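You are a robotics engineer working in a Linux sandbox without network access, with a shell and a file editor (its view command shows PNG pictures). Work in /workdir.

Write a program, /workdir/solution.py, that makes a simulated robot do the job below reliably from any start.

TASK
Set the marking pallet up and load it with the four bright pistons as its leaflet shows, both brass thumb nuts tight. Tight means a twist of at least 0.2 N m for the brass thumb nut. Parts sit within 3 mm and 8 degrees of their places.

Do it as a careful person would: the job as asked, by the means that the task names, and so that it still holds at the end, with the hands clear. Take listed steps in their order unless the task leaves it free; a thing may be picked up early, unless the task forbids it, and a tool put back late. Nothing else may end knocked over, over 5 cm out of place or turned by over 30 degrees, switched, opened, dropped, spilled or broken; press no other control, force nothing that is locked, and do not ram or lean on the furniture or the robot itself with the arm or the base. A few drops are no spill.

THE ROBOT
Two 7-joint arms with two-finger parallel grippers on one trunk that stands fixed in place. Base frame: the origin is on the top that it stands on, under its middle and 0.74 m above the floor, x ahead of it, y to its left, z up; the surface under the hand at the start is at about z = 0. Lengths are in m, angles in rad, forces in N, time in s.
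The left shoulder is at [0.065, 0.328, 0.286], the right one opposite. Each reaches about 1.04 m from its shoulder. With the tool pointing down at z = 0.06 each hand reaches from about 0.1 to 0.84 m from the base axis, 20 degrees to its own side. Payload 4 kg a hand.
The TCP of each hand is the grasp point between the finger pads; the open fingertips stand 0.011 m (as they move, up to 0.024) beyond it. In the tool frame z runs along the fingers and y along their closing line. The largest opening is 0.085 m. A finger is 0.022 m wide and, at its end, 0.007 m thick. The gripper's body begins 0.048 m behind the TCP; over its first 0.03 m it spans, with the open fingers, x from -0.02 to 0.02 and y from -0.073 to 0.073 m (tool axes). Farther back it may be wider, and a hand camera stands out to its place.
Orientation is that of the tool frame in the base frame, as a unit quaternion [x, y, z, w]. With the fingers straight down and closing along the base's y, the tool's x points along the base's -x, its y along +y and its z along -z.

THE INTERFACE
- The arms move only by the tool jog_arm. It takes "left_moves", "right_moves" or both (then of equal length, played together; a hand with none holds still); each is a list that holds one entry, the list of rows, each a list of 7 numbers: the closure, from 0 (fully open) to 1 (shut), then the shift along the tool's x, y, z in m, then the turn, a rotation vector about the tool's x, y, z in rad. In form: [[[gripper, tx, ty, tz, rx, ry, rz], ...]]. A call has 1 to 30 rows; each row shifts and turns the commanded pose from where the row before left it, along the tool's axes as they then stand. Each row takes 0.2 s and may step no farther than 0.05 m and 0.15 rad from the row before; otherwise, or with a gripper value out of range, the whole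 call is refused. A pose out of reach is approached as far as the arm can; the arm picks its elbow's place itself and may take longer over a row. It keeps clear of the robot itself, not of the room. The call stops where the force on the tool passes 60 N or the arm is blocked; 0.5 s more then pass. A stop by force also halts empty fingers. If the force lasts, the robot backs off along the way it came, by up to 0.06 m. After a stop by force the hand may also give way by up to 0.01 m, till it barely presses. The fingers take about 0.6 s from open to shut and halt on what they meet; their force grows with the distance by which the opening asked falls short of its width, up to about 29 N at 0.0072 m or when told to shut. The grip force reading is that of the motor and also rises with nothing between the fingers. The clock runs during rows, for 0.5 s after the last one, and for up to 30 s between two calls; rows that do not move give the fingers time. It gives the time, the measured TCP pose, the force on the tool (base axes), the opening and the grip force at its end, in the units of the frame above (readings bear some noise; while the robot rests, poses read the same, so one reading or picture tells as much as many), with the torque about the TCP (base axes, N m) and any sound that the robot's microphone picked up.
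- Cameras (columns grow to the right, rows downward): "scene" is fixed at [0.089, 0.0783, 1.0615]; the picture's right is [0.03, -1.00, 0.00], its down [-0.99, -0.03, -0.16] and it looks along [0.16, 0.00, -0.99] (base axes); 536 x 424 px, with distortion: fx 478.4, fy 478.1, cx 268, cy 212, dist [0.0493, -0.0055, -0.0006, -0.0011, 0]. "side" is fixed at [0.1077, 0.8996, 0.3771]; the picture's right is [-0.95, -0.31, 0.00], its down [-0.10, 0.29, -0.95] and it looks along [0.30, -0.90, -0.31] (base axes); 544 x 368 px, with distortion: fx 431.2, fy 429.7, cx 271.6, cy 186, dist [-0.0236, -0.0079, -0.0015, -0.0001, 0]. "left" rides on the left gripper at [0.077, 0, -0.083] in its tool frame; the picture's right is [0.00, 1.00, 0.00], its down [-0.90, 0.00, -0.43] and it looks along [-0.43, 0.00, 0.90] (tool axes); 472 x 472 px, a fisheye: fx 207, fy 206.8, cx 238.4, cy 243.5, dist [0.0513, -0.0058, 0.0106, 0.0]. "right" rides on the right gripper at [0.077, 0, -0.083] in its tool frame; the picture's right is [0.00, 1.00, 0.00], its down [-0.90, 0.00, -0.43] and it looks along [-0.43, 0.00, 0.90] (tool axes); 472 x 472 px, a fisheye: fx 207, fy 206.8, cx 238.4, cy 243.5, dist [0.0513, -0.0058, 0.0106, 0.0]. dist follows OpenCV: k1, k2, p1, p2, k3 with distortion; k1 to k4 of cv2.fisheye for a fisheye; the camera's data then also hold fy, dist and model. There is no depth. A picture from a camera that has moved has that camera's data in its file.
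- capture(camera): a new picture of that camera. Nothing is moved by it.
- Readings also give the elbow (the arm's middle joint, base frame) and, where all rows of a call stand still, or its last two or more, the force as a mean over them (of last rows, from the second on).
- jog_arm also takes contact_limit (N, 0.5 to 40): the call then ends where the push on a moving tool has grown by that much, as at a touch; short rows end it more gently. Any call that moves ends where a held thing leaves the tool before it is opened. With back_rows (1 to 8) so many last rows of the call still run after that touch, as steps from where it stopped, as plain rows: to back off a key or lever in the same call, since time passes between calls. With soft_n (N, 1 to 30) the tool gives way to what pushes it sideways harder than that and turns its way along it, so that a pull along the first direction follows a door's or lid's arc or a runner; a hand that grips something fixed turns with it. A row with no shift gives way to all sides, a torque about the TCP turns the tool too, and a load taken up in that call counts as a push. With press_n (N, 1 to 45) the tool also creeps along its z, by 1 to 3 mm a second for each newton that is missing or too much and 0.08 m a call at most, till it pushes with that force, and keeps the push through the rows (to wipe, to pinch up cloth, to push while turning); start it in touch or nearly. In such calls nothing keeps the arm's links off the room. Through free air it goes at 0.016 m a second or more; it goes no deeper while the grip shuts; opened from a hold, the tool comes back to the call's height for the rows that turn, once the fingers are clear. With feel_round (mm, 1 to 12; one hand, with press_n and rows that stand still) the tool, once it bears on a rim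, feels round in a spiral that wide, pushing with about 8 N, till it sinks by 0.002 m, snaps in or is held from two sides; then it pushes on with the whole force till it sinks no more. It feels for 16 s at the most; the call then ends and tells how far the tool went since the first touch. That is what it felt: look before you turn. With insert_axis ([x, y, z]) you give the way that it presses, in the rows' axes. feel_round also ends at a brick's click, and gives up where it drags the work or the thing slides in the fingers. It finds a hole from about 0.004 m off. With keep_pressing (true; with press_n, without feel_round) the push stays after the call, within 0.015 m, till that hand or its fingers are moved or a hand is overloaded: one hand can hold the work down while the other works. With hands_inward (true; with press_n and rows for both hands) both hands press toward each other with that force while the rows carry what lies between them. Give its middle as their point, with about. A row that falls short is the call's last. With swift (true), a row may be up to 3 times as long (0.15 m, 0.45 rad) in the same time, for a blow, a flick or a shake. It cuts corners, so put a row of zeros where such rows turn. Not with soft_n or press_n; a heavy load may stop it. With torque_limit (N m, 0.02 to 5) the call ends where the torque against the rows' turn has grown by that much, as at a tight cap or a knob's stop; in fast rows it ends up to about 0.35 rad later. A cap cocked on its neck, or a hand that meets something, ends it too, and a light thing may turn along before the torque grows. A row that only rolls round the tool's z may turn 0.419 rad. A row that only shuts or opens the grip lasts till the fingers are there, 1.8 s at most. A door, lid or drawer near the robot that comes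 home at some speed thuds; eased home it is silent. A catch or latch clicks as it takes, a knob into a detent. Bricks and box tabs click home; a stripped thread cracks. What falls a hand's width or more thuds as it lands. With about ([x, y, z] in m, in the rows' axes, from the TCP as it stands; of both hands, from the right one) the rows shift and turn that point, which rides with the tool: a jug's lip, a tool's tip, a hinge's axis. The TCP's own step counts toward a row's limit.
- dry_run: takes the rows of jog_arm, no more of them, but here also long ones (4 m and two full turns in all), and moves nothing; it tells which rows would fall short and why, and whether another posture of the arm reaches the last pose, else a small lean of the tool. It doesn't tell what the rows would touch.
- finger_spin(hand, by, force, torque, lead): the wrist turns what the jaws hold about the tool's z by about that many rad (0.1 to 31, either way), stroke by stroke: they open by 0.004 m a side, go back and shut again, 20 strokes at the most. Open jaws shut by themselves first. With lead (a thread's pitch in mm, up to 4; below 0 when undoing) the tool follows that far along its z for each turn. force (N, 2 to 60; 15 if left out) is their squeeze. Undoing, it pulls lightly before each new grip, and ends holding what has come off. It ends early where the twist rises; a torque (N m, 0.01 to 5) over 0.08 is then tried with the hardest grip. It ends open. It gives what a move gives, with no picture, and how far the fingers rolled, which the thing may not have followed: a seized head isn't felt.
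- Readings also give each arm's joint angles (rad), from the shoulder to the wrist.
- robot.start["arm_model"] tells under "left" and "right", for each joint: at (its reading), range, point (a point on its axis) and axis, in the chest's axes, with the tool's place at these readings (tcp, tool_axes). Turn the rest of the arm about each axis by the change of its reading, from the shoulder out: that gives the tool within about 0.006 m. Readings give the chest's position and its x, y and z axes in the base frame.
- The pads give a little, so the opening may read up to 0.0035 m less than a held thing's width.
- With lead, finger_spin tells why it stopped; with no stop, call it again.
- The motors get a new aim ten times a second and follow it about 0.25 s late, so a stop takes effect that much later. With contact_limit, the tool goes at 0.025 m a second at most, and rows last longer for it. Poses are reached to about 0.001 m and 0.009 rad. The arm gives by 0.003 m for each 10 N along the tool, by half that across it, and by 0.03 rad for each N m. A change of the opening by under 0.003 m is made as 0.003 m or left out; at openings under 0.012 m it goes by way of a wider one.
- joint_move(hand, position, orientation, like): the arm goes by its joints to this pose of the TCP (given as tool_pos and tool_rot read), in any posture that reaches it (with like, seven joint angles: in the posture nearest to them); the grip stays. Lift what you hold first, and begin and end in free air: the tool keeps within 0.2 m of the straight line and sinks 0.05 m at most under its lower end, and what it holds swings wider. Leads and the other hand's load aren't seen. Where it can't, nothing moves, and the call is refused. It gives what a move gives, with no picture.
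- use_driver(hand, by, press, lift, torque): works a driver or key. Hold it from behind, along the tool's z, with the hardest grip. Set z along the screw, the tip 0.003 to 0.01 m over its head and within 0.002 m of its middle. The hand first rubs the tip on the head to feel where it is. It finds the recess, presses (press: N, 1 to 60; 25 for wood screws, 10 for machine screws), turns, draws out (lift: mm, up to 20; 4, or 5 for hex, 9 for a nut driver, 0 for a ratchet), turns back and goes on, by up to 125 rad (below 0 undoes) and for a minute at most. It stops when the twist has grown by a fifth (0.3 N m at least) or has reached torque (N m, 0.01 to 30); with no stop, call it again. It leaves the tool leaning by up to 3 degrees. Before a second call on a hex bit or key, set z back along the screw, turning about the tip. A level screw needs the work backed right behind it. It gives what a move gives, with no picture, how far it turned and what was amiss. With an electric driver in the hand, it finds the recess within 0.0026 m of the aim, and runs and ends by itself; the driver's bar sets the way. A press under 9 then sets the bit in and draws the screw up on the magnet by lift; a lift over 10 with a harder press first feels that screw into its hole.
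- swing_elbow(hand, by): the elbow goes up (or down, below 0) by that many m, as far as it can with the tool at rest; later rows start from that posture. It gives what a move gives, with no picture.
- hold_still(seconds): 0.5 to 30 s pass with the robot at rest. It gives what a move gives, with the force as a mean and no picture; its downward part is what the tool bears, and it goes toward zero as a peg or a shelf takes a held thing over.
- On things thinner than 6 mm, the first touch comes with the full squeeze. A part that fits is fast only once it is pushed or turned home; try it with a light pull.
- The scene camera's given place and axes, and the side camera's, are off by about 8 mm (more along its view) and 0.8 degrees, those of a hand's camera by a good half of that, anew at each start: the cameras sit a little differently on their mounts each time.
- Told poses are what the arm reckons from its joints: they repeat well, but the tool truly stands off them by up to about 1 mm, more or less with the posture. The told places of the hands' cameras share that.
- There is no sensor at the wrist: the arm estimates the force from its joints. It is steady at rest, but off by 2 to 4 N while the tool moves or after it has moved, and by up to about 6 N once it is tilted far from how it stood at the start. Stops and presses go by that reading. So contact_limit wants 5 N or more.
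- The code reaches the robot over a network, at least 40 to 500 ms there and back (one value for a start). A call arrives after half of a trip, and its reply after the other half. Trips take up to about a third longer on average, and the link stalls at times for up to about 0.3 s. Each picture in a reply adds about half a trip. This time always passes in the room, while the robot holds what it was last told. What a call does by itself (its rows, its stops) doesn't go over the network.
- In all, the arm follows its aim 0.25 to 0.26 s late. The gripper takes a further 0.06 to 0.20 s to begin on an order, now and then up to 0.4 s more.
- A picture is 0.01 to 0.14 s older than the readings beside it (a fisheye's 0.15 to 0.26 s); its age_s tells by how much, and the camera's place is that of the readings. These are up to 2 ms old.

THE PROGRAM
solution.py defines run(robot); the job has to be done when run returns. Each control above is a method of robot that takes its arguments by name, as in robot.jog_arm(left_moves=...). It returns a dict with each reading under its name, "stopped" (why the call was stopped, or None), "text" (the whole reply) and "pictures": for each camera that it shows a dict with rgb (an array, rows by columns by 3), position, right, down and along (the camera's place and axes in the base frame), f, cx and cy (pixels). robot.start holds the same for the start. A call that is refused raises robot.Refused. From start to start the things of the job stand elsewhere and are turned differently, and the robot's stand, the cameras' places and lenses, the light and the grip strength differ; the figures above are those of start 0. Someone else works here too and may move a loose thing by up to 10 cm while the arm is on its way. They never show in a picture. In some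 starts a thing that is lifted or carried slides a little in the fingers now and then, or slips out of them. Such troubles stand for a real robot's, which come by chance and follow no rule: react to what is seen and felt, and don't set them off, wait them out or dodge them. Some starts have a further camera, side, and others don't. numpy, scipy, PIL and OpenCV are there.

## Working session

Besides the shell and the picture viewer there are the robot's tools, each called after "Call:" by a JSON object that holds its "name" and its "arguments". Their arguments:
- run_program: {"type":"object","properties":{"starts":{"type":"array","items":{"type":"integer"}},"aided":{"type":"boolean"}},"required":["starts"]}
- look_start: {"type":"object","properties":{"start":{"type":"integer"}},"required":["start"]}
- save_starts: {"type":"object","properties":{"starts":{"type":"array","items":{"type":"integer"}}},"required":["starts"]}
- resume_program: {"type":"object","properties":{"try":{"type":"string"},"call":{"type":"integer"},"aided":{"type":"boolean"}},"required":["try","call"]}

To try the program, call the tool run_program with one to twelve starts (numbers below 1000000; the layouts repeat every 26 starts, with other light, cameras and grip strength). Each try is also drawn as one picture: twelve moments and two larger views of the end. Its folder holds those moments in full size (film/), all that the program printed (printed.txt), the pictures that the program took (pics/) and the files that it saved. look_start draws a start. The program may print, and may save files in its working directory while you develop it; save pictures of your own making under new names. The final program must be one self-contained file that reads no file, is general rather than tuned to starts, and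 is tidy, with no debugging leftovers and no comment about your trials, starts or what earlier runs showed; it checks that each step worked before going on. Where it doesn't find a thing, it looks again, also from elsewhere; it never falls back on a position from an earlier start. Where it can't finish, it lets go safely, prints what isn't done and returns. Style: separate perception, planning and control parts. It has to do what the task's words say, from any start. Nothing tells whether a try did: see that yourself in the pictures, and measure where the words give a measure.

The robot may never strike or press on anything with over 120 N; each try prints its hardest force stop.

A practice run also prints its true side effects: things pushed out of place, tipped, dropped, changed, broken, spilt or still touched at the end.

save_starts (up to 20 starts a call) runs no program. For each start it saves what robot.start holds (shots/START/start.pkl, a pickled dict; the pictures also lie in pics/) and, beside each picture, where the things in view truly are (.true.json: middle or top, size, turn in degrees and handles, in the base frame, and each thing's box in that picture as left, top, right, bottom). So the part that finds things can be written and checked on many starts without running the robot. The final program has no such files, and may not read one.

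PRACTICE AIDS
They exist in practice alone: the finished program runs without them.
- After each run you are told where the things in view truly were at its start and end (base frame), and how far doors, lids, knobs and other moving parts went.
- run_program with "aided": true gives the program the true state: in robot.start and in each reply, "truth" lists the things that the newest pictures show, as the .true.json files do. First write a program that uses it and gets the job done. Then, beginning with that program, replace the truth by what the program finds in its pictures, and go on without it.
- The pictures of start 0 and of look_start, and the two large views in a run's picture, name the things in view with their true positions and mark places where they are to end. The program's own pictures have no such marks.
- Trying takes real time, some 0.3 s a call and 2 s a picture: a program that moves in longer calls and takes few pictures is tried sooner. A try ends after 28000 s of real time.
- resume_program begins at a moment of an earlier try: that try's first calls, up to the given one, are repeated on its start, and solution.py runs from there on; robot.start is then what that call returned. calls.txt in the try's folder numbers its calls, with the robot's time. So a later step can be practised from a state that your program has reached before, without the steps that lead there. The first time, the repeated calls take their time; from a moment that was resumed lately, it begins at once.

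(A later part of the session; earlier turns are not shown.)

```bash
cd /workdir; cat src/80_handler.py
```

```text
# ======================================================================================
# Control: taking and putting parts
# ======================================================================================


class Handler:
    """Takes parts and puts them down, and checks each move by sight and by feel."""

    def __init__(self, scout):
        self.scout, self.rig, self.scene = scout, scout.rig, scout.scene
        self.shunned = []

    # ---- where a part can go ----

    def place_targets(self, part):
        """The open places for a part on which no other part lies."""
        kind, strays = part.kind, joined(other.solid for other in self.scene.strays() if other is not part)
        targets = [place_target(kind, self.scene.pallet, goal) for goal in self.scene.open_goals(kind)]
        return [t for t in targets if strays.distance(apply(t.frames[0], kind.model.hull)).min() > 0]

    def bench_targets(self, part, stance):
        spots = spare_spots(self.scene, part, [arm.chain for arm in self.rig.arms], self.rig.stand)
        return bench_targets(part.kind, spots, stance)

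    def stopovers(self, part, stance, onward):
        """Ways of putting a part on the bench in a stance, by the cost of going on to one of some targets."""
        targets = self.bench_targets(part, stance)
        if np.isclose(stance[2, 2], math.cos(math.radians(TIPPING))):
            return [Target(target.frames, cost=3 * REGRASP) for target in targets]
        for arm in self.rig.arms if targets else ():
            planner, extra = self.scout.planner(arm, part), REGRASP + ARM_CHANGE * (arm is not self.scout.arm)
            grasps = planner.grasps_for(Part(part.kind, targets[0].frames[0], STEADY), onward)
            for target in targets:
                station = planner.picking(Part(part.kind, target.frames[0], STEADY), onward, grasps,
                                          limit=min(target.cost, min(t.cost for t in targets) + AWKWARD) - extra)
                target.cost = station.cost + extra if station else target.cost
        return sorted(targets, key=lambda target: target.cost)

    def best_way(self, part, targets, best=None):
        """The cost, arm and grasp that bring a part to one of some targets, unless a better way is known."""
        for arm in sorted(self.rig.arms, key=lambda arm: arm is not self.scout.arm) if targets else ():
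            extra = ARM_CHANGE * (arm is not self.scout.arm)
            station = self.scout.planner(arm, part).picking(
                part, targets, reachable_grasps(part), self.shunned, best[0] - extra if best else np.inf)
            best = (station.cost + extra, arm, station, targets) if station else best
        return best

    def choose(self, part):
        """How to take a part: to its place if that can well be done, else to where it can be gripped anew.

        A fallen part may have to be put down several times: in the open, and then more nearly upright.
        A fallen piston is always stood up first, so that its bore can be found.
        """
        targets = self.place_targets(part)
        way = None if part.fallen and part.kind in PISTONS else self.best_way(part, targets)
        for i, stance in enumerate(stances(part) if targets else ()):
            if not way or way[0] > (UNTRIED if i else AWKWARD):
                stopovers = self.stopovers(part, stance, targets)
                way, targets = self.best_way(part, stopovers, way), targets + stopovers[:16]
        if not way:
            self.scene.parts.remove(part)
            self.scene.expect_change(self.scene.pallet[:3, 3], part.kind)
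            self.scout.look_at(part.middle, 0.17)
            raise Trouble(f"found no way to bring the {part.kind.name} to its place")
        return way[1:]

    # ---- taking ----

    def track(self, arm, part, planned, station, at_hand=False):
        """Looks at a part again, and gives the station's pose moved along with it.

        Between the fingers it can be hard to make out; unless it shows elsewhere, they are left to feel for it.
        """
        kind = planned.kind
        self.scene.update(self.rig.look(arm), part, FAIR if at_hand else np.inf)
        if at_hand and part not in self.scene.parts and self.scene.missing(kind):
            self.scene.parts.append(part)
        if part.goal is not None:
            raise Trouble(f"the {kind.name} is in its place already")
        distance, angle = kind.mismatch(part.frame, planned.frame, kind.is_round and part.fallen)
        if part not in self.scene.parts or part.kind is not kind or distance > 0.007 or angle > 0.3:
            self.scene.expect_change(planned.middle, kind)
            raise Trouble(f"the {kind.name} is not where it was seen")
        return kind.twin(part.frame, planned.frame, kind.is_round) @ inverse(planned.frame) @ station.tool

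    def grip(self, arm, part, planned, station, tool):
        """Brings the fingers round a part and shuts them."""
        kind, grip = part.kind, station.grip
        stopped = arm.jog(tool, step=0.005, pause=1, contact_limit=9)
        if stopped and gap(arm.tool, tool)[0] > 0.003:
            raise Trouble(f"the fingers met something on their way to the {kind.name}")
        tool = self.track(arm, part, planned, station, at_hand=True)
        if gap(tool, arm.aim)[0] > MM or gap(tool, arm.aim)[1] > 0.03:
            arm.jog(tool, step=0.003, contact_limit=9)
        hold = squared(grip, inverse(arm.tool) @ part.frame)
        arm.set_opening(0)
        if abs(arm.opening - grip.width) > 0.004:
            self.scene.expect_change(part.middle, kind)
            part.since = self.scene.epoch
            arm.set_opening(max(arm.opening, grip.width) + PLAY)
            raise Trouble(f"the fingers did not shut on the {kind.name}")
        self.scene.parts.remove(part)
        arm.kind, arm.grip, arm.hold = kind, grip, hold

    def take(self, part):
        """Takes a part and lifts it; gives the targets at which it can be put."""
        planned = copy.copy(part)
        arm, station, targets = self.choose(part)
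        self.scout.employ(arm)
        self.shunned.append(station.tool)
        self.scout.go(arm, station.entry)
        arm.set_opening(self.scout.planner(arm, part).widest_opening(station.grip.width, station.tool))
        tool = self.track(arm, part, planned, station)
        if not part.trusted:
            raise Trouble(f"what was taken for a {part.kind.name} does not look like one from near")
        hover = tool @ pose(-HOVER * Z)
        arm.jog(hover)
        try:
            self.grip(arm, part, planned, station, tool)
        except Trouble:
            arm.jog(hover)
            raise
        self.shunned.clear()
        lift = max(least_lift(arm.kind), carry_lift(arm.kind, part.frame))
        if arm.chain.refine(arm.posture, shifted(arm.aim, (lift + 0.02) * Z), 8)[1] > MM:
            lift = least_lift(arm.kind)
        arm.rise(lift, step=0.015)
        self.scout.check_load(arm)
        return targets

    # ---- putting ----

    def measure_hold(self, arm):
        """Looks at the held part and the pallet in one picture."""
        self.scout.check_load(arm)
        view = self.rig.look(arm)
        fit = self.scene.find_held(view, arm.kind, arm.grip, arm.tool, arm.hold)
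        if fit.support > 0.4:
            arm.hold = fit.frame
        view.blockers += arm.load().moved(arm.tool).grown(MM)
        self.scene.follow_pallet(view)
        return view

    def seat_pose(self, arm, station):
        """The tool's pose that has the held part at its target."""
        frame = station.tool @ station.hold
        if station.target.goal is not None:
            frame = arm.kind.twin(self.scene.pallet @ station.target.goal, frame)
        return frame @ inverse(arm.hold)

    def lower(self, arm, seat, slack):
        """Lets the held part down, feeling for the way in where it catches; tells whether it got near enough.

        The mask plate can catch on the studs' shoulders just over its place, so less slack lets it off at first.
        """
        for attempt in range(3):
            if attempt:
                arm.feel_for_hole(10, 0.003)
            arm.rise(seat[2, 3] - 0.002 - arm.aim[2, 3], step=0.003, contact_limit=8)
            self.scout.check_load(arm)
            if arm.tool[2, 3] - seat[2, 3] < (0.0015 if arm.kind is MASK and attempt < 2 else slack):
                return True
        return False

    def swing_tab(self, arm, seat, offset):
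        """Dips the held pin into a tab that lies off the pallet's hole, and draws it over that hole."""
        arm.jog(shifted(seat, offset + (PIN.entry + 0.002) * Z))
        if not self.lower(arm, seat, PIN.entry - TAB_HEIGHT * MM / 2):
            return False
        if arm.tool[2, 3] - seat[2, 3] > 0.005:
            arm.jog(shifted(arm.aim, MM * Z - offset), step=0.003)
        return True

    def insert(self, arm, station):
        """Lines the held part up over its target by sight and lets it down; tells whether it got there."""
        kind, goal = arm.kind, station.target.goal
        entry = 0.0 if goal is None else kind.entry
        seat = self.seat_pose(arm, station)
        arm.jog(shifted(seat, (arm.aim[2, 3] - seat[2, 3]) * Z))
        arm.jog(shifted(seat, (entry + 0.007) * Z), step=0.005, pause=1, contact_limit=12)
        view = self.measure_hold(arm)
        seat = self.seat_pose(arm, station)
        if gap(arm.tool, shifted(seat, (entry + 0.007) * Z))[0] > 0.012:
            return False
        if goal is None:
            arm.rise(seat[2, 3] - 0.006 - arm.aim[2, 3], step=0.003, contact_limit=8)
            return arm.tool[2, 3] - seat[2, 3] < 0.008
        if kind is PIN:
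            self.scene.follow_tab(view, goal)
        if kind is PIN and norm(offset := self.scene.tab_offset(goal)) > 0.8 * MM:
            if not self.swing_tab(arm, seat, offset):
                return False
        else:
            arm.jog(shifted(seat, (entry + 0.002) * Z))
        return self.lower(arm, shifted(seat, kind.proud * Z), 0.0025 if kind in PISTONS else 0.005)

    def bring(self, arm, targets):
        """Carries the held part to one of some targets; gives the station if it's ready to be let go there."""
        shunned = []
        for _ in range(4):
            station = targets and self.scout.planner(arm).placing(arm.kind, arm.grip, arm.hold, targets, shunned)
            if not station:
                break
            if not self.scout.reach(arm, station.entry):
                shunned.append(station.tool)
                continue
            arm.play([np.zeros(6)])
            self.measure_hold(arm)
            seat = self.seat_pose(arm, station)
            targets = [t if t.goal is None else place_target(arm.kind, self.scene.pallet, t.goal) for t in targets]
            if gap(seat, station.tool)[0] > 0.02 or gap(seat, station.tool)[1] > 0.2:
                continue
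            height = arm.aim[2, 3]
            if self.insert(arm, station):
                return station
            arm.rise(max(0.0, height - arm.aim[2, 3]), step=0.012)
            targets = [t for t in targets if t.goal is not None or not t.shares_spot(station.target)]
        return None

    def draw_back(self, arm, width):
        """Opens the fingers, lifts them clear and gives a picture of what they held."""
        arm.set_opening(max(arm.opening, width + PLAY))
        arm.rise(0.05, step=0.012, pause=1)
        return self.rig.look(arm)

    def let_go(self, arm, station):
        """Releases the held part, and looks whether it stays where it was put."""
        scene, kind, goal, frame = self.scene, arm.kind, station.target.goal, arm.tool @ arm.hold
        if goal is not None:
            frame = shifted(kind.twin(scene.pallet @ goal, frame, kind.symmetry == 1), kind.proud * Z)
        arm.kind = None
        view = self.draw_back(arm, arm.grip.width)
        part = scene.find_seated(view, kind, frame)
        scene.parts.append(part)
        if kind is PIN and goal is not None:
            scene.follow_tab(view, goal)
        scene.notice_seated(part)
        if part.goal is not None or part.score > SURE and scene.stud_under(part) is not None:
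            scene.follow_pallet(view)
        else:
            scene.expect_change(frame[:3, 3], kind)
            scene.update(view, part)
        arm.rise(max(0.0, arm.chain.tool(station.entry)[2, 3] - arm.aim[2, 3]))

    def put(self, targets):
        """Puts the held part at one of some targets, or failing that on the bench."""
        arm = self.scout.arm
        station = self.bring(arm, targets)
        if station is None:
            self.put_aside(arm)
        else:
            self.let_go(arm, station)

    def put_aside(self, arm):
        """Puts the held part on a free spot of the bench, or failing that right where it is."""
        part = Part(arm.kind, arm.tool @ arm.hold, LEANING)
        tries = (self.bring(arm, self.bench_targets(part, stance)) for stance in stances(part))
        station = next(filter(None, tries), None)
        if station is None:
            arm.rise(-apply(arm.tool, arm.balls()[:, :3])[:, 2].min(), step=0.004, contact_limit=8)
            station = Station(arm.tool, arm.posture, 0.0, Target(None), arm.grip, arm.hold)
        self.let_go(arm, station)

    # ---- the thumb nuts ----

    def felt_twist(self, arm):
        """Turns a nut a little with the hardest grip; its twist is what the wrist loses on letting go."""
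        arm.set_opening(0)
        arm.jog(arm.aim @ flat_pose(0, 0, 0, 0.1))
        gripped = arm.torque[2]
        arm.set_opening(NUT.width + PLAY)
        return gripped - arm.torque[2]

    def screw_down(self, arm, tool):
        """Spins a nut down its stud and tightens it; tells whether it is felt to be tight.

        A leaning hand wanders off the nut as it spins, so it is set back on it more often.
        """
        stint = 15.0 if np.pi - tilt_of(tool) < 0.02 else 5.0
        for spun in np.arange(0, 80, stint):
            height = max(NUT.proud - spun / (2 * np.pi) * THREAD_PITCH * MM, MM)
            aim = shifted(tool @ flat_pose(0, 0, 0, yaw_of(inverse(tool) @ arm.aim)), height * Z)
            arm.set_opening(NUT.width + 2 * PLAY)
            if arm.jog(aim, step=0.005, contact_limit=9) and gap(arm.tool, aim)[0] > 0.004:
                return False
            if arm.spin(stint, 1.6 * TIGHT, THREAD_PITCH):
                arm.make_room_to_roll(0.9)
                twists = []
                while len(twists) < 8 and max(twists, default=0) < 1.25 * TIGHT:
                    twists.append(self.felt_twist(arm))
                if max(twists) > TIGHT:
                    return True
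        return False

    def tighten(self, nut):
        """Tightens a nut that sits on its stud; it counts once it is felt to be tight and seen to be down."""
        scene, seat = self.scene, self.scene.pallet @ self.scene.stud_under(nut)
        ways = [(arm, self.scout.planner(arm, nut).spinning(seat)) for arm in self.rig.arms]
        arm, station = min(((arm, station) for arm, station in ways if station), default=(None, None),
                           key=lambda way: way[1].cost + ARM_CHANGE * (way[0] is not self.scout.arm))
        if station is None:
            raise Trouble("found no way to turn the thumb nut")
        self.scout.employ(arm)
        self.scout.go(arm, station.entry)
        tight = self.screw_down(arm, station.tool)
        view = self.draw_back(arm, NUT.width + PLAY)
        seen = scene.find_seated(view, NUT, seat, nut)
        if tight:
            scene.claim_goal(seen)
        if seen.goal is None:
            scene.expect_change(seat[:3, 3], NUT)
            scene.update(view, nut)
            raise Trouble("a thumb nut is not tight yet")
        vars(nut).update(vars(seen))
```

```bash
cd /workdir; cat src/00_head.py src/30_parts.py src/70_arm.py src/90_job.py
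```

```text
"""Sets the marking pallet up and loads it as its leaflet shows.

The leaflet's order: spigots, index pins, pistons, key, spacer sleeves, mask plate, thumb nuts.
The file has four layers: models of the robot and the parts, perception, planning and control.
"""

import contextlib
import copy
import functools
import itertools
import math
from dataclasses import dataclass, field

import cv2
import numpy as np
from scipy import ndimage
from scipy.sparse.csgraph import dijkstra
from scipy.spatial.transform import Rotation
# ======================================================================================
# Models of the parts (sizes in mm; a part's origin is the middle of the face it seats on)
# ======================================================================================


class Mark:
    """A circle on a face; the named colour layer is higher inside it (sign 1) or outside (-1)."""

    def __init__(self, diameter, centre, layer="shade", sign=1, normal=Z, spacing=2.0):
        self.layer, self.sign, self.normal = layer, sign, np.asarray(normal, float)
        self.points, self.tangents = circle(
            diameter * MM / 2, np.array(centre) * MM, self.normal, spacing * MM)


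class Model:
    """A thing as the cameras see it: (colour, solid) pairs, the most striking first, and marks.

    It is spotted by its first colour, unless another is named. Its bulk takes up room but has
    edges too faint to be looked for.
    """

    def __init__(self, paints, marks=(), spacing=1.5, bulk=Solid(), colour=None):
        self.paints, self.marks, self.spacing, self.bulk = paints, list(marks), spacing * MM, bulk
        self.colour, self.blob = colour or paints[0][0], paints[0][1]
        painted = joined(solid for _, solid in paints)
        self.solid, self.creases = bulk + painted, painted.creases(self.spacing)
        self.hull = self.solid.hull().reshape(-1, 3)
        self.middle = self.blob.centre[0]
        self.radius = norm(self.hull - self.middle).max()
        self.blob_radius = norm(self.blob.hull() - self.middle).max()


@dataclass(eq=False)
class Grip:
    """Two faces that the pads can squeeze. Its frame lies midway between them, with y across."""

    frame: np.ndarray
    width: float
    length: float    # along its x; 0 if the part is round there
    height: float
    cost: float = 0.0
    pitches: tuple = (0, 8, 15, 22, 30, 40, 50, 60, 72, 90, 110, 122, 135, 155, 180)

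    @property
    def centre(self):
        return self.frame[:3, 3]


def by_sides(width, length, low, high, yaw=0.0, **options):
    frame = flat_pose(0, 0, (low + high) / 2 * MM, math.radians(yaw))
    return [Grip(frame, width * MM, length * MM, (high - low) * MM, **options)]


def by_handle(width, length, low, high):
    """A flat handle is best held by its faces, but can be by its edges too."""
    return by_sides(width, length, low, high) + by_sides(length, width, low, high, 90, cost=3.0)


def by_ends(low, high, length, height, yaw=0.0, radius=0.0, pitches=(0,)):
    """A part that lies along something may leave room for the fingers only at its ends, or at a rim."""
    frames = (flat_pose(0, 0, (low + high) / 2 * MM, math.radians(yaw))
              @ pose(matrix=turn(X, [-np.pi / 2, np.pi / 2])) @ pose(radius * MM * Z))
    return [Grip(frame, (high - low) * MM, length * MM, height * MM, 6.0, pitches) for frame in frames]


@dataclass(eq=False)
class Kind:
    """A kind of part: how it looks and lies, where it is gripped and where it belongs."""

    name: str
    model: Model
    symmetry: int    # how many turns about its z look alike; 0 for any
    grips: list      # the usual one first
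    goals: list      # its places, in the pallet's axes
    entry: float     # how far above its place it meets what takes it
    leans: tuple = ()            # the tilts at which it can lie, nearly upright
    falls: tuple = (90,)         # and fallen over
    proud: float = 0.0           # how far above its place it comes to rest when it is let down
    looks: tuple = ()            # how it looks lying and overturned, if that differs

    @property
    def width(self):
        return self.grips[0].width

    @property
    def is_round(self):
        return self.grips[0].length == 0

    @property
    def attitudes(self):
        """Its tilts, in groups within which one model shows it."""
        falls = [(tilt,) for tilt in self.falls] if self.looks else [self.falls] * bool(self.falls)
        return [(0,) + self.leans] + falls

    def look(self, tilt):
        return (self.model, *self.looks)[round(2 * tilt / np.pi)] if self.looks else self.model

    def twin(self, frame, near, any_turn=False):
        """A pose turned about its own axis, as far as that makes no difference, to be near another."""
        yaw = yaw_of(inverse(frame) @ near)
        if self.symmetry and not any_turn:
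            yaw -= wrap(yaw, 2 * np.pi / self.symmetry)
        return frame @ flat_pose(0, 0, 0, yaw)

    def mismatch(self, a, b, any_turn=False):
        """Distance and angle between two poses of this kind, but for its symmetry."""
        middle = pose(self.model.middle)
        return gap(self.twin(a, b, any_turn) @ middle, b @ middle)


PALLET_TOP, KIT_TOP = 0.018, 0.020
SEATS = {"blue": [(-40, -40), (40, 40)], "red": [(40, -40), (-40, 40)]}
PIN_HOLES = [(x, y) for y in (-82, 82) for x in (-40, 40)]
STUDS = [(-88, 0), (88, 0)]
SOCKET = (86, -84)
STUD_HEIGHT, TAB_HEIGHT, CROWN_HEIGHT, SLEEVE_HEIGHT, MASK_HEIGHT = 72, 6, 52, 52.5, 3
TAB_HOLE = (0, -42, TAB_HEIGHT - 0.2)
THREAD_PITCH, TIGHT = 1.25, 0.2
GROOVES = np.array([0.646, 0.75, 0.854])    # on a piston, as shares of its height
TIPPING = 60                                # the tilt from which a spigot still rights itself


def places(points, height):
    """Upright poses on the pallet, each with its -y toward the pallet's nearer long side."""
    return [flat_pose(x * MM, y * MM, height * MM, np.pi if y > 0 else 0.0) for x, y in points]


def socket(x, y):
    return "shade", block((x - 15.3, x + 15.3), (y - 6.35, y + 6.35), (0, 11.7))


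def kit_model():
    pegs = joined(rod(8, (0, 20), x, -74.9) for x in (24.3, 72.3)) + joined(rod(8, (0, 12), x, -122.5) for x in (16, 72))
    return Model([("paper", block((-98, 98), (-145, 145), (-20, 0))), socket(-55.6, -95)], spacing=8, bulk=pegs)


def pallet_model():
    marks = [Mark(6.4, (x, y, 0)) for x, y in PIN_HOLES]
    for colour, hole in (("blue", 14.4), ("red", 11.4)):
        for x, y in SEATS[colour]:
            marks += [Mark(37.6, (x, y, 0.4), colour, spacing=3), Mark(hole, (x, y, 0), spacing=3),
                      Mark(24.1, (x, y, 0.4), colour, -1, spacing=3)]
    return Model([("grey", block((-106, 106), (-100.2, 100.2), (-0.1, 0))), socket(*SOCKET),
                  (None, joined(rod(7.8, (0, STUD_HEIGHT - 1.3), x, y) for x, y in STUDS))], marks, 4,
                 bulk=block((-106, 106), (-100.2, 100.2), (-18, -0.1)))


def spigot(colour, disc, height, step, blade, width, stub):
    body = (rod(disc, (0, height - 0.2)) + rod(step, (height - 0.2, height + 4.8))
            + block((-blade / 2, blade / 2), (-width / 2, width / 2), (height + 4.8, height + 17.9))
            + block((-8.75, 8.75), (-50.8, -15), (0, TAB_HEIGHT - 0.2)))
    model = Model([(colour, body), (None, rod(stub, (-10, 0)))], [Mark(6.4, TAB_HOLE, None)])
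    grips = by_handle(width + 0.3, blade, height + 6.8, height + 17)
    for yaw in (45, 90, 135):
        grips += by_ends(0, height + 4.8, 16, 6, yaw, step / 2 - 3, (0, 22))
    for yaw in (45, 68, 90, 112, 135):
        grips += by_sides(disc, 0, 0, height, yaw, cost=6.0, pitches=(72, 90, 110, 122, 135, 155, 180))
    return Kind(colour + " spigot", model, 1, grips, places(SEATS[colour], 0), 0.010,
                leans=(13, 24, 35), falls=(TIPPING, 100, 160, 180))


def piston(name, colour, diameter, height):
    """Standing, its side mirrors the bench and only its upper end is silver; lying, all of it is."""
    scale, body = diameter / 52, rod(diameter - 0.55, (0, height - 0.1))
    crown, skirt = (rod(diameter - 0.55, (low, low + 0.1)) for low in (height - 0.1, -0.1))
    bowl, hollow = Mark(27.5 * scale, (0, 0, height), None), Mark(diameter - 6, (0, 0, -0.1), normal=-Z, spacing=4)
    bores = [Mark(14 * scale, (0, side * 24 * scale, 19.5 * scale), normal=side * Y) for side in (-1, 1)]
    model = Model([("silver", crown), (None, body)], [bowl] + bores)
    looks = Model([("silver", body)], [bowl]), Model([("silver", skirt), (None, body)], [hollow])
    grips = (by_sides(diameter, 0, height - 17, height - 1) + by_sides(diameter, 0, 1, height - 17, cost=3.0)
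             + by_ends(0, height, 20, 26))
    return Kind(name + " piston", model, 2, grips, places(SEATS[colour], CROWN_HEIGHT - height), 0.018,
                falls=(90, 180), looks=looks)


def mask_plate():
    holes = [(44, SEATS["blue"]), (36, SEATS["red"]), (9, STUDS)]
    marks = [Mark(size, (x, y, MASK_HEIGHT), "slate", -1, spacing=3) for size, spots in holes for x, y in spots]
    model = Model([("yellow", block((-20, 20), (-5.8, 5.8), (MASK_HEIGHT, 25))),
                   ("slate", block((-102, 102), (-72, 72), (0, MASK_HEIGHT)))], marks, 3)
    return Kind("mask plate", model, 2, by_handle(12, 40, 7, 24), places([(0, 0)], SLEEVE_HEIGHT),
                (STUD_HEIGHT - SLEEVE_HEIGHT) * MM, leans=(8, 18), falls=())


PALLET, KIT = pallet_model(), kit_model()
LEAFLET_SLOPE = pose(4.5 * MM * Z, turn(Y, math.radians(30)))
LEAFLET = Model([("paper", block((0, 3), (-210, 210), (0, 312)).moved(LEAFLET_SLOPE))], spacing=10)
LEAFLET_STAND = block((-2, 160), (-215, 215), (-3, 315)).moved(LEAFLET_SLOPE)

BLUE_SPIGOT = spigot("blue", 52.9, 6, 44.3, 30, 14.5, 14)
RED_SPIGOT = spigot("red", 44.7, 13, 37.4, 24.7, 12.1, 11)
PIN = Kind("index pin", Model([("yellow", rod(13.7, (0.2, 15.8))),
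                               (None, rod(5.6, (-15, 0.2)) + rod(3, (-16, -15)))], spacing=1.0),
           0, by_sides(14, 0, 4, 15.5) + by_ends(-16, 16, 6, 8), places(PIN_HOLES, TAB_HEIGHT), 0.016,
           falls=(70, 90, 180))
WIDE_PISTON = piston("wide", "blue", 52, 46)
NARROW_PISTON = piston("narrow", "red", 44, 39)
KEY = Kind("key", Model([("green", block((-11.7, 11.7), (-3, 3), (0, 39.5)))]),
           2, by_handle(6, 23.4, 22, 37) + by_sides(23.4, 6, 1, 22, 90, cost=6.0) + by_ends(0, 39.5, 20, 6),
           places([SOCKET], 0), 0.012)
SLEEVE = Kind("spacer sleeve",
              Model([("slate", rod(17.6, (0, SLEEVE_HEIGHT)))], [Mark(8.9, (0, 0, SLEEVE_HEIGHT))], colour="dark"),
              0, by_sides(17.4, 0, 33, 52) + by_sides(17.4, 0, 1, 33, cost=3.0) + by_ends(0, SLEEVE_HEIGHT, 14, 14),
              places(STUDS, 0), STUD_HEIGHT * MM)
MASK = mask_plate()
NUT = Kind("thumb nut", Model([("yellow", rod(26.4, (6.3, 17))), (None, rod(14, (0, 6.3)))],
                              [Mark(8, (0, 0, 17)), Mark(8, (0, 0, 0), normal=-Z)]),
           0, by_sides(26.4, 0, 7, 16.5) + by_ends(0, 17, 12, 14), places(STUDS, SLEEVE_HEIGHT + MASK_HEIGHT),
           (STUD_HEIGHT - SLEEVE_HEIGHT - MASK_HEIGHT) * MM, falls=(45, 90, 180), proud=0.007)
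SPIGOTS, PISTONS, SLENDER = (BLUE_SPIGOT, RED_SPIGOT), (WIDE_PISTON, NARROW_PISTON), (PIN, KEY, SLEEVE)
STEPS = (BLUE_SPIGOT, RED_SPIGOT, PIN, WIDE_PISTON, NARROW_PISTON, KEY, SLEEVE, MASK, NUT)
# ======================================================================================
# Control: the arms
# ======================================================================================

LEG, SHORT_LEG = 1.1, 0.09


class Trouble(Exception):
    """A step did not go as planned; it may go better when tried again."""


class Arm:
    """One arm's readings and moves, and what it holds."""

    def __init__(self, rig, side, start):
        self.rig, self.side = rig, side
        self.chain = Chain(start["arm_model"][side], start["chest position"])
        self.read(start)
        self.aim, self.closure = self.tool, 0.0
        self.mount = self.rest = self.kind = self.grip = self.hold = None

    def read(self, reply):
        turn_now = Rotation.from_quat(reply[self.side + "_tool_rot"]).as_matrix()
        self.tool = pose(reply[self.side + "_tool_pos"], turn_now)
        self.posture = np.array(reply[self.side + "_joint angles"], float)
        self.force = np.array(reply[self.side + "_ft_force"], float)
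        self.torque = np.array(reply[self.side + "_torque"], float)
        self.opening = float(reply[self.side + "_opening"])

    def solid(self, posture=None):
        if posture is None:
            return arm_solid(self.chain, self.posture) + (hand_solid(self.opening) + fittings()).moved(self.tool)
        hand = hand_solid(FULL_OPENING) + fittings()
        return arm_solid(self.chain, posture) + hand.moved(self.chain.tool(posture))

    def facing(self, point):
        """The yaw that points from this arm's base to a point."""
        return math.atan2(*(point - self.chain.shoulder)[1::-1])

    def load(self):
        return self.kind.model.solid.moved(self.hold) if self.kind else Solid()

    def balls(self):
        return np.vstack([hand_balls(round(self.opening, 3), 0.012), self.load().balls(0.008)])

    def has_lost_load(self):
        width = self.grip.width if self.kind else 0.0
        return self.opening < min(width - 0.004, 0.6 * width + 0.01)

    def play(self, rows, **options):
        """Plays rows of shifts and turns; gives why they were stopped, if they were."""
        for first in range(0, len(rows), 30):
            moves = [[[self.closure, *map(float, row)] for row in rows[first:first + 30]]]
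            reply = self.rig.call("jog_arm", **{self.side + "_moves": moves}, **options)
            if reply["stopped"] or "commanded pose" in reply["text"] or "press_n" in options:
                self.aim = self.tool
                return reply["stopped"] or "the pose was not reached"
        return None

    def jog(self, goal, step=0.03, spin=0.12, pause=0, **options):
        """Goes straight to a pose; gives why it was stopped, if it was."""
        distance, angle = gap(self.aim, goal)
        way = between(self.aim, goal, np.linspace(0, 1, 2 + int(max(distance / step, angle / spin))))
        rows = [(*move[:3, 3], *rotvec(move[:3, :3])) for move in inverse(way[:-1]) @ way[1:]]
        start, self.aim = self.aim, goal
        stopped = self.play(rows + [np.zeros(6)] * pause, **options)
        if stopped and "row's line" in stopped and distance > MM:
            self.aim = between(start, goal, (self.tool - start)[:3, 3] @ (goal - start)[:3, 3] / distance ** 2)
        return stopped

    def rise(self, height, **options):
        stopped = self.jog(shifted(self.aim, height * Z), **options)
        if height > 0.02 and gap(self.aim, self.tool)[0] > 1.4 * MM:
            self.aim = self.tool
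        return stopped

    def set_opening(self, opening):
        self.closure = float(np.clip(1 - opening / FULL_OPENING, 0, 1))
        self.play([np.zeros(6)])

    def follow(self, route):
        """Goes by the joints from posture to posture; tells whether it got there."""
        for posture in route:
            legs = 1 + int(np.abs(posture - self.posture)[:6].max() / LEG)
            if not all(self.move_joints(leg) for leg in np.linspace(self.posture, posture, legs + 1)[1:]):
                return False
        return True

    def move_joints(self, posture, splits=4):
        """One straight move of the joints. If it is refused it is made in halves, and the last bit by rows."""
        tool = self.chain.tool(posture)
        try:
            stopped = self.rig.call(
                "joint_move", hand=self.side, position=tool[:3, 3].tolist(), like=posture.tolist(),
                orientation=Rotation.from_matrix(tool[:3, :3]).as_quat().tolist())["stopped"]
            self.aim = self.tool if stopped else tool
        except Trouble:
            if travel(posture, self.posture) > SHORT_LEG:
                halves = ((self.posture + posture) / 2, posture)
                return splits > 0 and all(self.move_joints(half, splits - 1) for half in halves)
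            stopped = self.jog(tool, step=0.01, contact_limit=12)
        elbows = self.chain.joints(np.array([posture, self.posture]))[1]
        return not stopped and norm(elbows[0] - elbows[1]) < 0.07 and gap(self.tool, tool)[0] < 0.012

    def feel_for_hole(self, force, radius):
        """Presses the held part straight down and feels round till it sinks."""
        self.play([np.zeros(6)] * 2, press_n=force, feel_round=radius / MM, insert_axis=(-self.tool[2, :3]).tolist())

    def spin(self, angle, torque, pitch):
        """Screws what lies between the fingers on; tells whether it came to a stop."""
        reply = self.rig.call("finger_spin", hand=self.side, by=angle, force=15, torque=torque, lead=pitch)
        self.aim, self.closure = self.tool, 1 - self.opening / FULL_OPENING
        return "twist" in reply["text"]

    def make_room_to_roll(self, angle):
        """Rolls the open hand back if its last joint is too near its limit to roll on by an angle."""
        if self.posture[6] + angle > self.chain.high[6] - 0.1:
            self.jog(self.aim @ flat_pose(0, 0, 0, -angle))


class Rig:
    """The robot: passes calls on, keeps the arms' readings and takes pictures."""

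    def __init__(self, robot):
        self.robot = robot
        self.arms = [Arm(self, side, robot.start) for side in ("left", "right")]
        self.stand = stand_solid([arm.chain for arm in self.arms])

    def call(self, name, **arguments):
        try:
            reply = getattr(self.robot, name)(**arguments)
        except self.robot.Refused as refusal:
            raise Trouble(f"the robot refused {name}: {refusal}") from refusal
        for arm in self.arms:
            arm.read(reply)
        return reply

    def other(self, arm):
        return next(other for other in self.arms if other is not arm)

    def view(self, picture):
        body = self.stand + joined(arm.solid() for arm in self.arms)
        return View(picture, body[body.distances(np.array(picture["position"], float)) > 0.012])

    def capture(self, camera):
        return self.view(self.robot.capture(camera=camera)["pictures"][camera])

    def look(self, arm):
        view = self.capture(arm.side)
        if arm.mount is not None:
            view.frame, view.trust = view.told @ arm.mount, 1
        return view
# ======================================================================================
# Control: the job
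# ======================================================================================


class Job:
    """Works through the leaflet's steps in their order."""

    def __init__(self, robot):
        self.scout = Scout(robot)
        self.handler, self.scene = Handler(self.scout), self.scout.scene

    def find(self, kind):
        """The loose parts of a kind, the surest first; looks round where something may have changed."""
        scene, scout = self.scene, self.scout
        changed, scene.changed = scene.changed, None
        if changed is not None and norm(changed[:2] - scene.pallet[:2, 3]) < 0.2:
            scout.inspect()
        if scene.missing(kind):
            scene.ground.searched[:] = False
            if changed is not None:
                scout.look_at(changed, 0.22)
            scout.search([kind], scene.middle() if changed is None else changed)
        parts = [part for part in scene.loose(kind) if part.trusted or part.score > LIKELY and not part.fallen]
        return sorted(parts, key=lambda part: (not part.trusted, part not in scene.strays(), -part.score))

    def advance(self, kind):
        """Brings one more part of a kind to its place, or nearer to it."""
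        parts = self.find(kind)
        if self.scene.next_kind() is not kind:
            return
        if not parts:
            raise Trouble(f"found no {kind.name}")
        part = parts[0]
        if kind in PISTONS:
            self.scout.find_bore(part)
        if self.scene.stud_under(part) is not None:
            self.handler.tighten(part)
        elif part in self.scene.loose(kind):
            self.handler.put(self.handler.take(part))

    def work(self):
        """Each step gets some spare tries, and the pallet is inspected before the next one begins."""
        tries = {kind: 12 + 2 * len(kind.goals) for kind in STEPS}
        while (kind := self.scene.next_kind()) and tries[kind]:
            tries[kind] -= 1
            try:
                self.advance(kind)
                if not self.scene.open_goals(kind):
                    self.scout.inspect()
            except Trouble as trouble:
                print(trouble)
                self.free_hands()

    def free_hands(self):
        for arm in self.scout.rig.arms:
            if arm.kind:
                with contextlib.suppress(Trouble):
                    self.handler.put_aside(arm)

    def finish(self):
        """Lets go, takes the hands away and reports."""
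        self.free_hands()
        for arm in self.scout.rig.arms:
            if arm.rest is not None:
                with contextlib.suppress(Trouble):
                    self.scout.park(arm)
        undone = [f"{len(goals)} x {kind.name}" for kind in STEPS if (goals := self.scene.open_goals(kind))]
        print("Not done: " + ", ".join(undone) if undone else "The pallet is set up and loaded; both nuts are tight.")


def run(robot):
    job = Job(robot)
    try:
        job.scout.survey()
        job.work()
    except Trouble as trouble:
        print(trouble)
    job.finish()
```

```bash
cd /workdir; cat src/65_planner.py src/25_hand.py
```

```text
# ======================================================================================
# Planning: grasps and viewpoints
# ======================================================================================

YAWS = np.radians(np.arange(0, 360, 15))
CARRY_HEIGHT, HOVER = 0.12, 0.07
PLAY, LEAST_ROOM = 0.009, 0.0012
REGRASP, ARM_CHANGE, AWKWARD, UNTRIED = 2.0, 3.0, 8.0, 40.0
LEVELLEST = math.radians(100)    # the least angle between the fingers and straight up


def lean_cost(angle):
    return 0.5 * (angle / math.radians(25)) ** 2 + 5 * ramp(np.degrees(angle), 61, 80)


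@dataclass(eq=False)
class Grasp:
    """A pose of the tool in a part's axes."""

    cost: float
    grip: Grip
    tool: np.ndarray


def pad_fits(grip, pitch):
    """The grasps at one pitch in which the pads cover a good part of a grip's faces."""
    across = np.linspace(-1, 1, 9) * min(grip.length / 2, 0.45 * PAD_WIDTH)
    face, below = (np.stack(np.broadcast_arrays(across[:, None], 0, heights), axis=-1).reshape(-1, 3)
                   for heights in (np.linspace(-0.5, 0.5, 12) * grip.height,
                                   -grip.height / 2 - np.linspace(0.6, 8, 6) * MM))
    tip, matrix = fingertip(grip.width), turn(Y, math.radians(pitch)) @ TOOL_DOWN
    asides, depths = (v.ravel() for v in np.meshgrid([0, -3.5, 3.5, -7, 7, -10, 10], np.r_[-2:5:0.5, 5:14]))
    tools = pose((np.outer(depths * MM - tip, Z) - np.outer(asides * MM, X)) @ matrix.T, matrix)
    covered, too_low = (np.mean((np.abs(p[..., 0]) < PAD_WIDTH / 2) & (p[..., 2] < tip), axis=1)
                        for p in (apply(inverse(tools), points) for points in (face, below)))
    good = (covered > (0.2 if grip.length and abs(pitch) > 30 else 0.42)) & ((too_low == 0) | (abs(pitch) >= 90))
    costs = grip.cost + 2.5 * (1 - covered) + 3.3 * ramp(covered, 0.42, 0.2) + 0.012 * asides ** 2 - 0.002 * depths
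    return [Grasp(cost, grip, grip.frame @ tool) for cost, tool in zip(costs[good], tools[good])]


@functools.lru_cache(maxsize=None)
def grasps_of(kind):
    """For each grip and pitch, the grasps that keep the hand clear of the part itself, the best first."""
    own, found = Space(None, kind.model.solid + kind.model.solid.moved(flat_pose(0, 0, 0, np.pi))), []
    for grip in kind.grips:
        for pitch in sorted({sign * pitch for pitch in grip.pitches for sign in (-1, 1)} - {-180}):
            grasps = sorted(pad_fits(grip, pitch), key=lambda grasp: grasp.cost)
            if grasps:
                room = own.hand_room(np.array([grasp.tool for grasp in grasps]), hand_balls(grip.width + PLAY, 0))
                found.append(list(itertools.compress(grasps, room > LEAST_ROOM)))
    return [grasps for grasps in found if grasps]


def approaches(part, grip):
    """Turns of a grasp about the part's axis, skews that the fingers take out as they shut, and costs."""
    kind, frame = part.kind, part.frame
    yaws, rolls = YAWS if kind.is_round else YAWS[::12], [0.0]
    if kind.is_round and 0.2 < tilt_of(frame) < 2.9:
        yaws = yaws + math.atan2(frame[2, 1], frame[2, 0])
    elif not kind.symmetry:
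        yaws = yaws - yaw_of(frame)
    elif kind in SPIGOTS and grip is kind.grips[0] and apply(frame, kind.model.hull)[:, 2].min() < 5 * MM:
        rolls = np.radians([0, -7, 7, -14, 14])
    yaws, rolls = (v.ravel() for v in np.meshgrid(yaws, rolls))
    bore_hidden = np.abs(np.cos(yaws)) * (kind in PISTONS and not part.fallen)
    return (pose(matrix=turn(Z, yaws)), pose(grip.centre) @ pose(matrix=turn(X, rolls)) @ pose(-grip.centre),
            1.5 * bore_hidden + 50 * rolls ** 2)


def reachable_grasps(part):
    """For each grip and pitch, some unlike grasps that come from above and stay over what the part rests on."""
    floor, found = max(apply(part.frame, part.kind.model.hull)[:, 2].min() - 2 * MM, LEAST_ROOM), []
    for grasps in grasps_of(part.kind):
        spins, skews, _ = approaches(part, grasps[0].grip)
        tools = part.frame @ skews @ spins @ np.array([grasp.tool for grasp in grasps])[:, None]
        body = hand_balls(grasps[0].grip.width + PLAY, 0)
        tips = apply(tools, body[body[:, 3] == 0, :3])[..., 2].min(axis=-1)
        chosen = []
        for grasp in itertools.compress(grasps, ((tips > floor) & (tilt_of(tools) > LEVELLEST)).any(axis=1)):
            if all(norm((grasp.tool - other.tool)[:3, 3]) > 2.4 * MM for other in chosen):
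                chosen.append(grasp)
        found.append(chosen)
    return found


def squared(grip, hold):
    """How a part sits in the tool's axes once the pads have turned and centred it."""
    across = grip.frame[:3, 1] * (hold[1, :3] @ grip.frame[:3, 1]) if grip.length else hold[1, :3] * [1, 1, 0]
    centre = apply(hold, grip.centre)
    return shifted(turned(hold, swing(hold[:3, :3] @ unit(across), Y), centre), -centre[1] * Y)


def aversion(tools, shunned):
    """The cost of poses that are much like some that did not work."""
    costs = np.zeros(len(tools))
    for tool in shunned:
        alike = np.sum(tools[:, :3, :3] * tool[:3, :3], axis=(1, 2)) > 1 + 2 * math.cos(0.4)
        costs += 5.0 * (alike & (norm(tools[:, :3, 3] - tool[:3, 3]) < 0.02))
    return costs


def shallowness(part, grip, tools):
    """The cost of pads that hardly reach below the middle of a round part that lies on its side."""
    if grip.length or abs(part.frame[2, 2]) > 0.7:
        return 0.0
    corners = apply(tools, [(side * PAD_WIDTH / 2, 0, fingertip(grip.width)) for side in (-1, 1)])
    return 8 * ramp(apply(part.frame, grip.centre)[2] - corners[..., 2].min(axis=-1), 0.003, 0.0005)


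def least_lift(kind):
    return max(kind.entry + 0.008, 0.03)


def carry_lift(kind, frame):
    """How far a part in this pose has to rise to be carried."""
    return max(CARRY_HEIGHT - apply(frame, kind.model.hull)[:, 2].min(), 0.04)


@dataclass
class Target:
    """Poses that all put a part at one of its places, or on the bench with the cost of going on from there."""

    frames: np.ndarray
    goal: np.ndarray = None
    cost: float = 0.0

    def shares_spot(self, other):
        return norm((self.frames[0] - other.frames[0])[:2, 3]) < 0.05

    def tools(self, kind, holds):
        """The tool's poses for each hold; where a round part's turn doesn't matter, it isn't heeded."""
        if kind.is_round and (self.goal is None or not kind.symmetry):
            across = np.where(np.abs(holds[:, 1, 2:3]) < 0.7, holds[:, 1], holds[:, 0])
            holds = holds @ pose(matrix=turn(Z, -np.arctan2(across[:, 0], across[:, 1])))
        return self.frames @ inverse(holds)[:, None]


def place_target(kind, pallet, goal):
    yaws = np.arange(kind.symmetry) * 2 * np.pi / kind.symmetry if kind.symmetry else YAWS
    return Target(pallet @ goal @ pose(matrix=turn(Z, yaws)), goal)


def stances(part):
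    """The turns in which a part may be put on the bench: ever less upright, and at last as it lies."""
    kind, tilt = part.kind, tilt_of(part.frame)
    tilts = [0] + [lower for lower in (TIPPING, 90) if lower in kind.falls and (lower < 90 or tilt > 2)]
    turns = [turn(Y if kind.is_round else -X, math.radians(lower)) for lower in tilts]
    return turns + [turn(Y, tilt) if kind.is_round else part.frame[:3, :3]]


def bench_targets(kind, spots, tipped):
    """The different ways of putting a part, turned like this, at some spots of the bench."""
    if kind.is_round and abs(tipped[2, 2]) > 0.99:
        ways = [turn(Z, YAWS) @ tipped]
    else:
        twins = turn(Z, YAWS[::12] if kind.symmetry != 1 else YAWS[:1])
        ways = [turn(Z, yaw) @ tipped @ twins for yaw in YAWS[:24 // kind.symmetry if tipped[2, 2] == 1 else 24:3]]
    height = -(kind.model.hull @ tipped[2]).min()
    return [Target(pose(spot + height * Z - turns @ kind.model.middle * [1, 1, 0], turns), cost=UNTRIED)
            for spot in spots for turns in ways]


@dataclass
class Station:
    """A pose of the tool at a part, the posture from which it gets there, and the part in the tool's axes."""

    tool: np.ndarray
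    entry: np.ndarray
    cost: float
    target: Target
    grip: Grip
    hold: np.ndarray


class Planner:
    """Chooses how one arm takes, puts and views things."""

    def __init__(self, chain, solid, posture):
        self.space, self.posture = Space(chain, solid), posture

    def stations(self, width, tools, entries, *onward):
        """Costs of working at these poses, and the postures at their entries."""
        costs, postures = np.full(len(tools), np.inf), np.zeros((len(tools), 7))
        body, tilts = hand_balls(width + PLAY, 0), tilt_of(tools)
        lowest = apply(tools, body[body[:, 3] > 0.01, :3])[..., 2].min(axis=-1)
        todo = np.nonzero((lowest > 0.01) & (tilts > LEVELLEST))[0]
        room = self.space.hand_room(tools[todo], body) if len(todo) else np.zeros(0)
        todo, room = todo[room > LEAST_ROOM], room[room > LEAST_ROOM]
        if len(todo):
            cost, _, postures[todo], *_ = self.space.postures(*(poses[todo] for poses in (tools, entries, *onward)))
            todo, room, cost = (values[np.isfinite(cost)] for values in (todo, room, cost))
        if len(todo):
            ends = np.array([poses[todo] for poses in (entries, *onward)])
            free = self.space.hand_room(ends, hand_balls(width + PLAY, 0.012)).min(axis=0)
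            for share in (0.15, 0.35, 0.65):
                room = np.minimum(room, self.space.hand_room(ends + (1 - share) * (tools[todo] - ends), body).min(axis=0))
            cost += lean_cost(np.pi - tilts[todo]) + ramp(room, 0.008, 0) + ramp(free, SIGHT, 0)
            costs[todo] = np.where((free > 0) & (room > LEAST_ROOM), cost, np.inf)
        return costs, postures

    def drops(self, kind, grip, holds, targets):
        """For each hold and each pose of some targets: the cost, the tool's pose, the entry and the target."""
        tools = np.concatenate([target.tools(kind, holds) for target in targets], axis=1)
        owners = [target for target in targets for _ in target.frames]
        lifts = np.concatenate([[carry_lift(kind, t.frames[0]) * Z] * len(t.frames) for t in targets])
        costs, postures = self.stations(grip.width, tools.reshape(-1, 4, 4), shifted(tools, lifts).reshape(-1, 4, 4))
        costs = costs.reshape(tools.shape[:2]) + [target.cost for target in owners]
        return costs, tools, postures.reshape(*costs.shape, 7), owners

    def placing(self, kind, grip, hold, targets, shunned=()):
        """The best way to put a part, held in this pose of the tool's axes, at one of some targets."""
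        (costs,), (tools,), (postures,), owners = self.drops(kind, grip, hold[None], targets)
        costs += 0.5 * travel(postures, self.posture) + aversion(tools, shunned)
        i = np.argmin(costs)
        return Station(tools[i], postures[i], costs[i], owners[i], grip, hold) if np.isfinite(costs[i]) else None

    def grasps_for(self, part, targets):
        """The best two grasps of each grip and pitch with which a part can be put at one of some targets."""
        kind = part.kind
        spins = pose(matrix=turn(Z, YAWS[:1] if not kind.symmetry else YAWS[:12] if kind.is_round else YAWS[::12]))

        def serves(grasp):
            return np.isfinite(self.drops(kind, grasp.grip, inverse(spins @ grasp.tool), targets)[0]).any()

        return [list(itertools.islice(filter(serves, grasps[:5]), 2)) for grasps in reachable_grasps(part)]

    def picking(self, part, targets, grasps, shunned=(), limit=np.inf):
        """The best way to take a part so that it can then be put at one of some targets."""
        kind, best = part.kind, None
        ways_in = {grip: approaches(part, grip) for grip in kind.grips}
        tilts = tilt_of(np.array([part.frame] + [target.frames[0] for target in targets]))
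        options = []
        for grasp in itertools.chain(*grasps):
            leans = np.abs(np.pi - tilt_of(grasp.tool) - tilts)
            leaning = np.where(leans < np.pi - LEVELLEST + 0.25, lean_cost(leans), np.inf)
            options.append((grasp.cost + leaning[0] + leaning[1:] + [t.cost + 0.3 for t in targets], grasp))
        for least, grasp in sorted(options, key=lambda option: option[0].min()):
            hopeful = list(itertools.compress(targets, least < limit))
            if not hopeful:
                break
            spins, skews, extra = ways_in[grasp.grip]
            tools = part.frame @ skews @ spins @ grasp.tool
            costs, postures = self.stations(grasp.grip.width, tools, tools @ pose(-HOVER * Z),
                                            shifted(tools, least_lift(kind) * Z))
            costs += grasp.cost + extra + 0.3 * travel(postures, self.posture) + 3 * tools[:, 2, 1] ** 2
            costs += aversion(tools, shunned) + shallowness(part, grasp.grip, tools)
            usable = [i for i in np.argsort(costs)[:48 // len(hopeful[0].frames)] if costs[i] < limit]
            if usable:
                holds = inverse(spins[usable] @ grasp.tool)
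                totals, _, ends, owners = self.drops(kind, grasp.grip, holds, hopeful)
                totals += costs[usable, None] + 0.3 * travel(postures[usable, None], ends)
                i, j = np.unravel_index(np.argmin(totals), totals.shape)
                if totals[i, j] < limit:
                    limit = totals[i, j]
                    best = Station(tools[usable[i]], postures[usable[i]], limit, owners[j], grasp.grip, holds[i])
        return best

    def spinning(self, seat):
        """The best pose from which to spin a nut down to its seat: the most upright one."""
        grasp = min(itertools.chain(*grasps_of(NUT)), key=lambda grasp: grasp.cost - tilt_of(grasp.tool))
        rim = pose(grasp.grip.centre)
        for lean in np.radians([0, 2, 4, 6, 8, 11]):
            leans = turn(Z, YAWS[::3]) @ turn(X, lean) @ turn(Z, -YAWS[::3]) if lean else np.eye(3)[None]
            turns = pose(matrix=leans[:, None] @ turn(Z, YAWS[::2])).reshape(-1, 4, 4)
            tools = seat @ rim @ turns @ inverse(rim) @ grasp.tool
            costs, postures = self.stations(NUT.width, tools, shifted(tools, 0.05 * Z))
            costs += 20 * lean + travel(postures, self.posture)
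            if np.isfinite(costs.min()):
                i = np.argmin(costs)
                return Station(tools[i], postures[i], costs[i], None, grasp.grip, inverse(tools[i]) @ seat)
        return None

    def widest_opening(self, width, tool):
        """How far the fingers can be opened round a part without meeting its neighbours."""
        for play in (0.026, 0.02, 0.014):
            if self.space.hand_room(tool, hand_balls(width + play, 0)) > 0.004:
                return width + play
        return width + PLAY

    def vantage(self, point, distance, yaw=None, pitch=0.0, bearing=(0.0, 0.0)):
        """A posture that shows a point, near a wished yaw and pitch of the tool and at a bearing in its x and y."""
        yaws, pitches, scales = (v.ravel() for v in np.meshgrid(
            YAWS, np.radians([0, -15, 15, -30, 30, -45, 45]), [1, 1.3]))
        matrices = turn(Z, yaws) @ turn(Y, pitches) @ TOOL_DOWN
        eyes = point - matrices @ unit([*np.tan(bearing), 1]) * (distance * scales)[:, None]
        tools = pose(eyes - matrices @ HAND_CAMERA, matrices)
        wishes = 6 * (pitches - pitch) ** 2 + 3 * (scales - 1) + (0 if yaw is None else 2 * wrap(yaws - yaw) ** 2)
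        wishes += 20 * np.maximum(0, self.space.chain.shoulder[0] + 0.08 - tools[:, 0, 3])
        wishes[self.space.hand_room(tools, hand_balls(FULL_OPENING, 0.014)) < ROUTE_MARGIN] = np.inf
        order = [i for i in np.argsort(wishes) if np.isfinite(wishes[i])
                 and self.space.solid.entry(eyes[i], point) > 1 - 0.07 / distance]
        for chunk in np.array_split(order, len(order) // 48 + 1):
            if len(chunk):
                costs, postures = self.space.postures(tools[chunk])
                costs += wishes[chunk] + 0.8 * travel(postures, self.posture)
                if np.isfinite(costs.min()):
                    return postures[np.argmin(costs)]
        return None


def rest_posture(chain, solid):
    """A posture that holds an arm high and out to its own side."""
    bearings = math.copysign(1, chain.shoulder[1]) * np.radians([50, 35, 65, 20, 0])
    postures = (RAISED + [(bearing, lean, 0, 0, 0, 0, 0) for lean in (0, 0.2) for bearing in bearings]) * chain.sense
    room = Space(chain, solid).room(postures, hand_balls(FULL_OPENING, 0.014))
    return postures[np.argmax(np.minimum(room, 0.025))]


def spare_spots(scene, part, chains, stand):
    """Free places on the bench, within easy reach, where a part can be stood to be gripped anew."""
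    cells, vacant = scene.ground.bare_spots()
    things = scene.obstacles(part)[1:]
    room = np.minimum(things.distance(cells + 0.01 * Z), things.distance(cells + 0.1 * Z) - 0.03)
    reach = np.min([np.abs(norm((cells - chain.shoulder)[:, :2]) - 0.45) for chain in chains], axis=0)
    girth = norm(part.kind.model.hull[:, :2]).max()
    costs = 40 * np.maximum(0, girth + 0.045 - room) + 30 * reach ** 2 + norm(cells - scene.pallet[:3, 3])
    costs += 8 * np.maximum(0, 0.25 - stand.distance(cells + 0.05 * Z)) + 1.5 * ~vacant
    costs[room < girth + 0.008] = np.inf
    spots = []
    while len(spots) < 4 and np.isfinite(costs.min(initial=np.inf)):
        cell = cells[np.argmin(costs)]
        spots.append(cell)
        costs[norm(cells - cell) < 0.1] = np.inf
    return spots
FULL_OPENING = 0.0853
PAD_WIDTH, PAD_LENGTH = 0.022, 0.0375
HAND_CAMERA = np.array([0.077, 0.0, -0.083])


def fingertip(opening):
    """How far the fingertips stand beyond the TCP; they move on an arc as they shut."""
    return math.sqrt(0.0575 ** 2 - (0.037 - (FULL_OPENING - opening) / 2) ** 2) - 0.033


def hand_solid(opening):
    """The fingers, their links and the palm, in the tool's axes."""
    inner, tip = opening / 2 / MM, fingertip(opening) / MM
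    shut = 0.8 * (1 - opening / FULL_OPENING)
    crank = (30.6 + 31.7 * math.cos(shut - 0.12), -83.5 + 31.7 * math.sin(shut - 0.12))
    heel, knuckle = (inner + 7.5, tip - 44.5), (inner + 25.5, tip - 51)
    links = [((13.2, -77.5), heel, 19.5), (heel, knuckle, 14), ((inner + 9, tip - 32), knuckle, 8),
             (knuckle, crank, 14), ((30.6, -83.5), crank, 14)]
    finger = (block((-11, 11), (inner, inner + 7), (tip - 37.5, tip))
              + block((-8.5, 8.5), (inner + 7, inner + 14), (tip - 45, tip - 5)))
    for a, b, half_width in links:
        a, b = np.array([0, *a]) * MM, np.array([0, *b]) * MM
        finger += piece((a + b) / 2, (half_width * MM, 6 * MM, norm(b - a) / 2 + 5 * MM),
                        axes=turn(X, math.atan2(a[1] - b[1], b[2] - a[2])))
    palm = (block((-20, 20), (-24, 24), (-80, -53.5)) + block((-30, 30), (-40, 40), (-100, -72))
            + rod(78, (-150, -84)))
    return finger + finger.moved(flat_pose(0, 0, 0, np.pi)) + palm


def fittings():
    """The hand's camera on its bracket, the wrist's sensor head and the box on the hand's back, in the tool's axes."""
    return (block((64, 99), (-15, 15), (-115, -77)) + block((30, 80), (-8, 8), (-127, -100))
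            + block((30, 82), (-48, 48), (-168, -138)) + block((-56, -30), (-17, 17), (-122, -81)))


def stand_solid(chains):
    """What never moves of the robot: the camera boom and the columns of the arms."""
    boom = (rod(104, (0, 60)) + block((-140, 62), (-32, 32), (55, 115))
            + bar((-0.11, 0, 0.1), (-0.3, 0, 0.72), 0.035) + bar((-0.3, 0, 0.72), (0.0, 0, 0.92), 0.05))
    return boom + joined(bar(c.shoulder * [1, 1, 0], c.shoulder + 0.05 * Z, 0.049) for c in chains)


def arm_solid(chain, q):
    """The links of one arm, from the shoulder to the back of the hand."""
    shoulder, elbow, wrist, tool = chain.joints(q)
    links = [(shoulder, elbow, 0.058), (elbow, wrist, 0.052), (wrist, apply(tool, -0.19 * Z), 0.046)]
    return joined(bar(a - unit(b - a) * r, b + unit(b - a) * r, r) for a, b, r in links)
```

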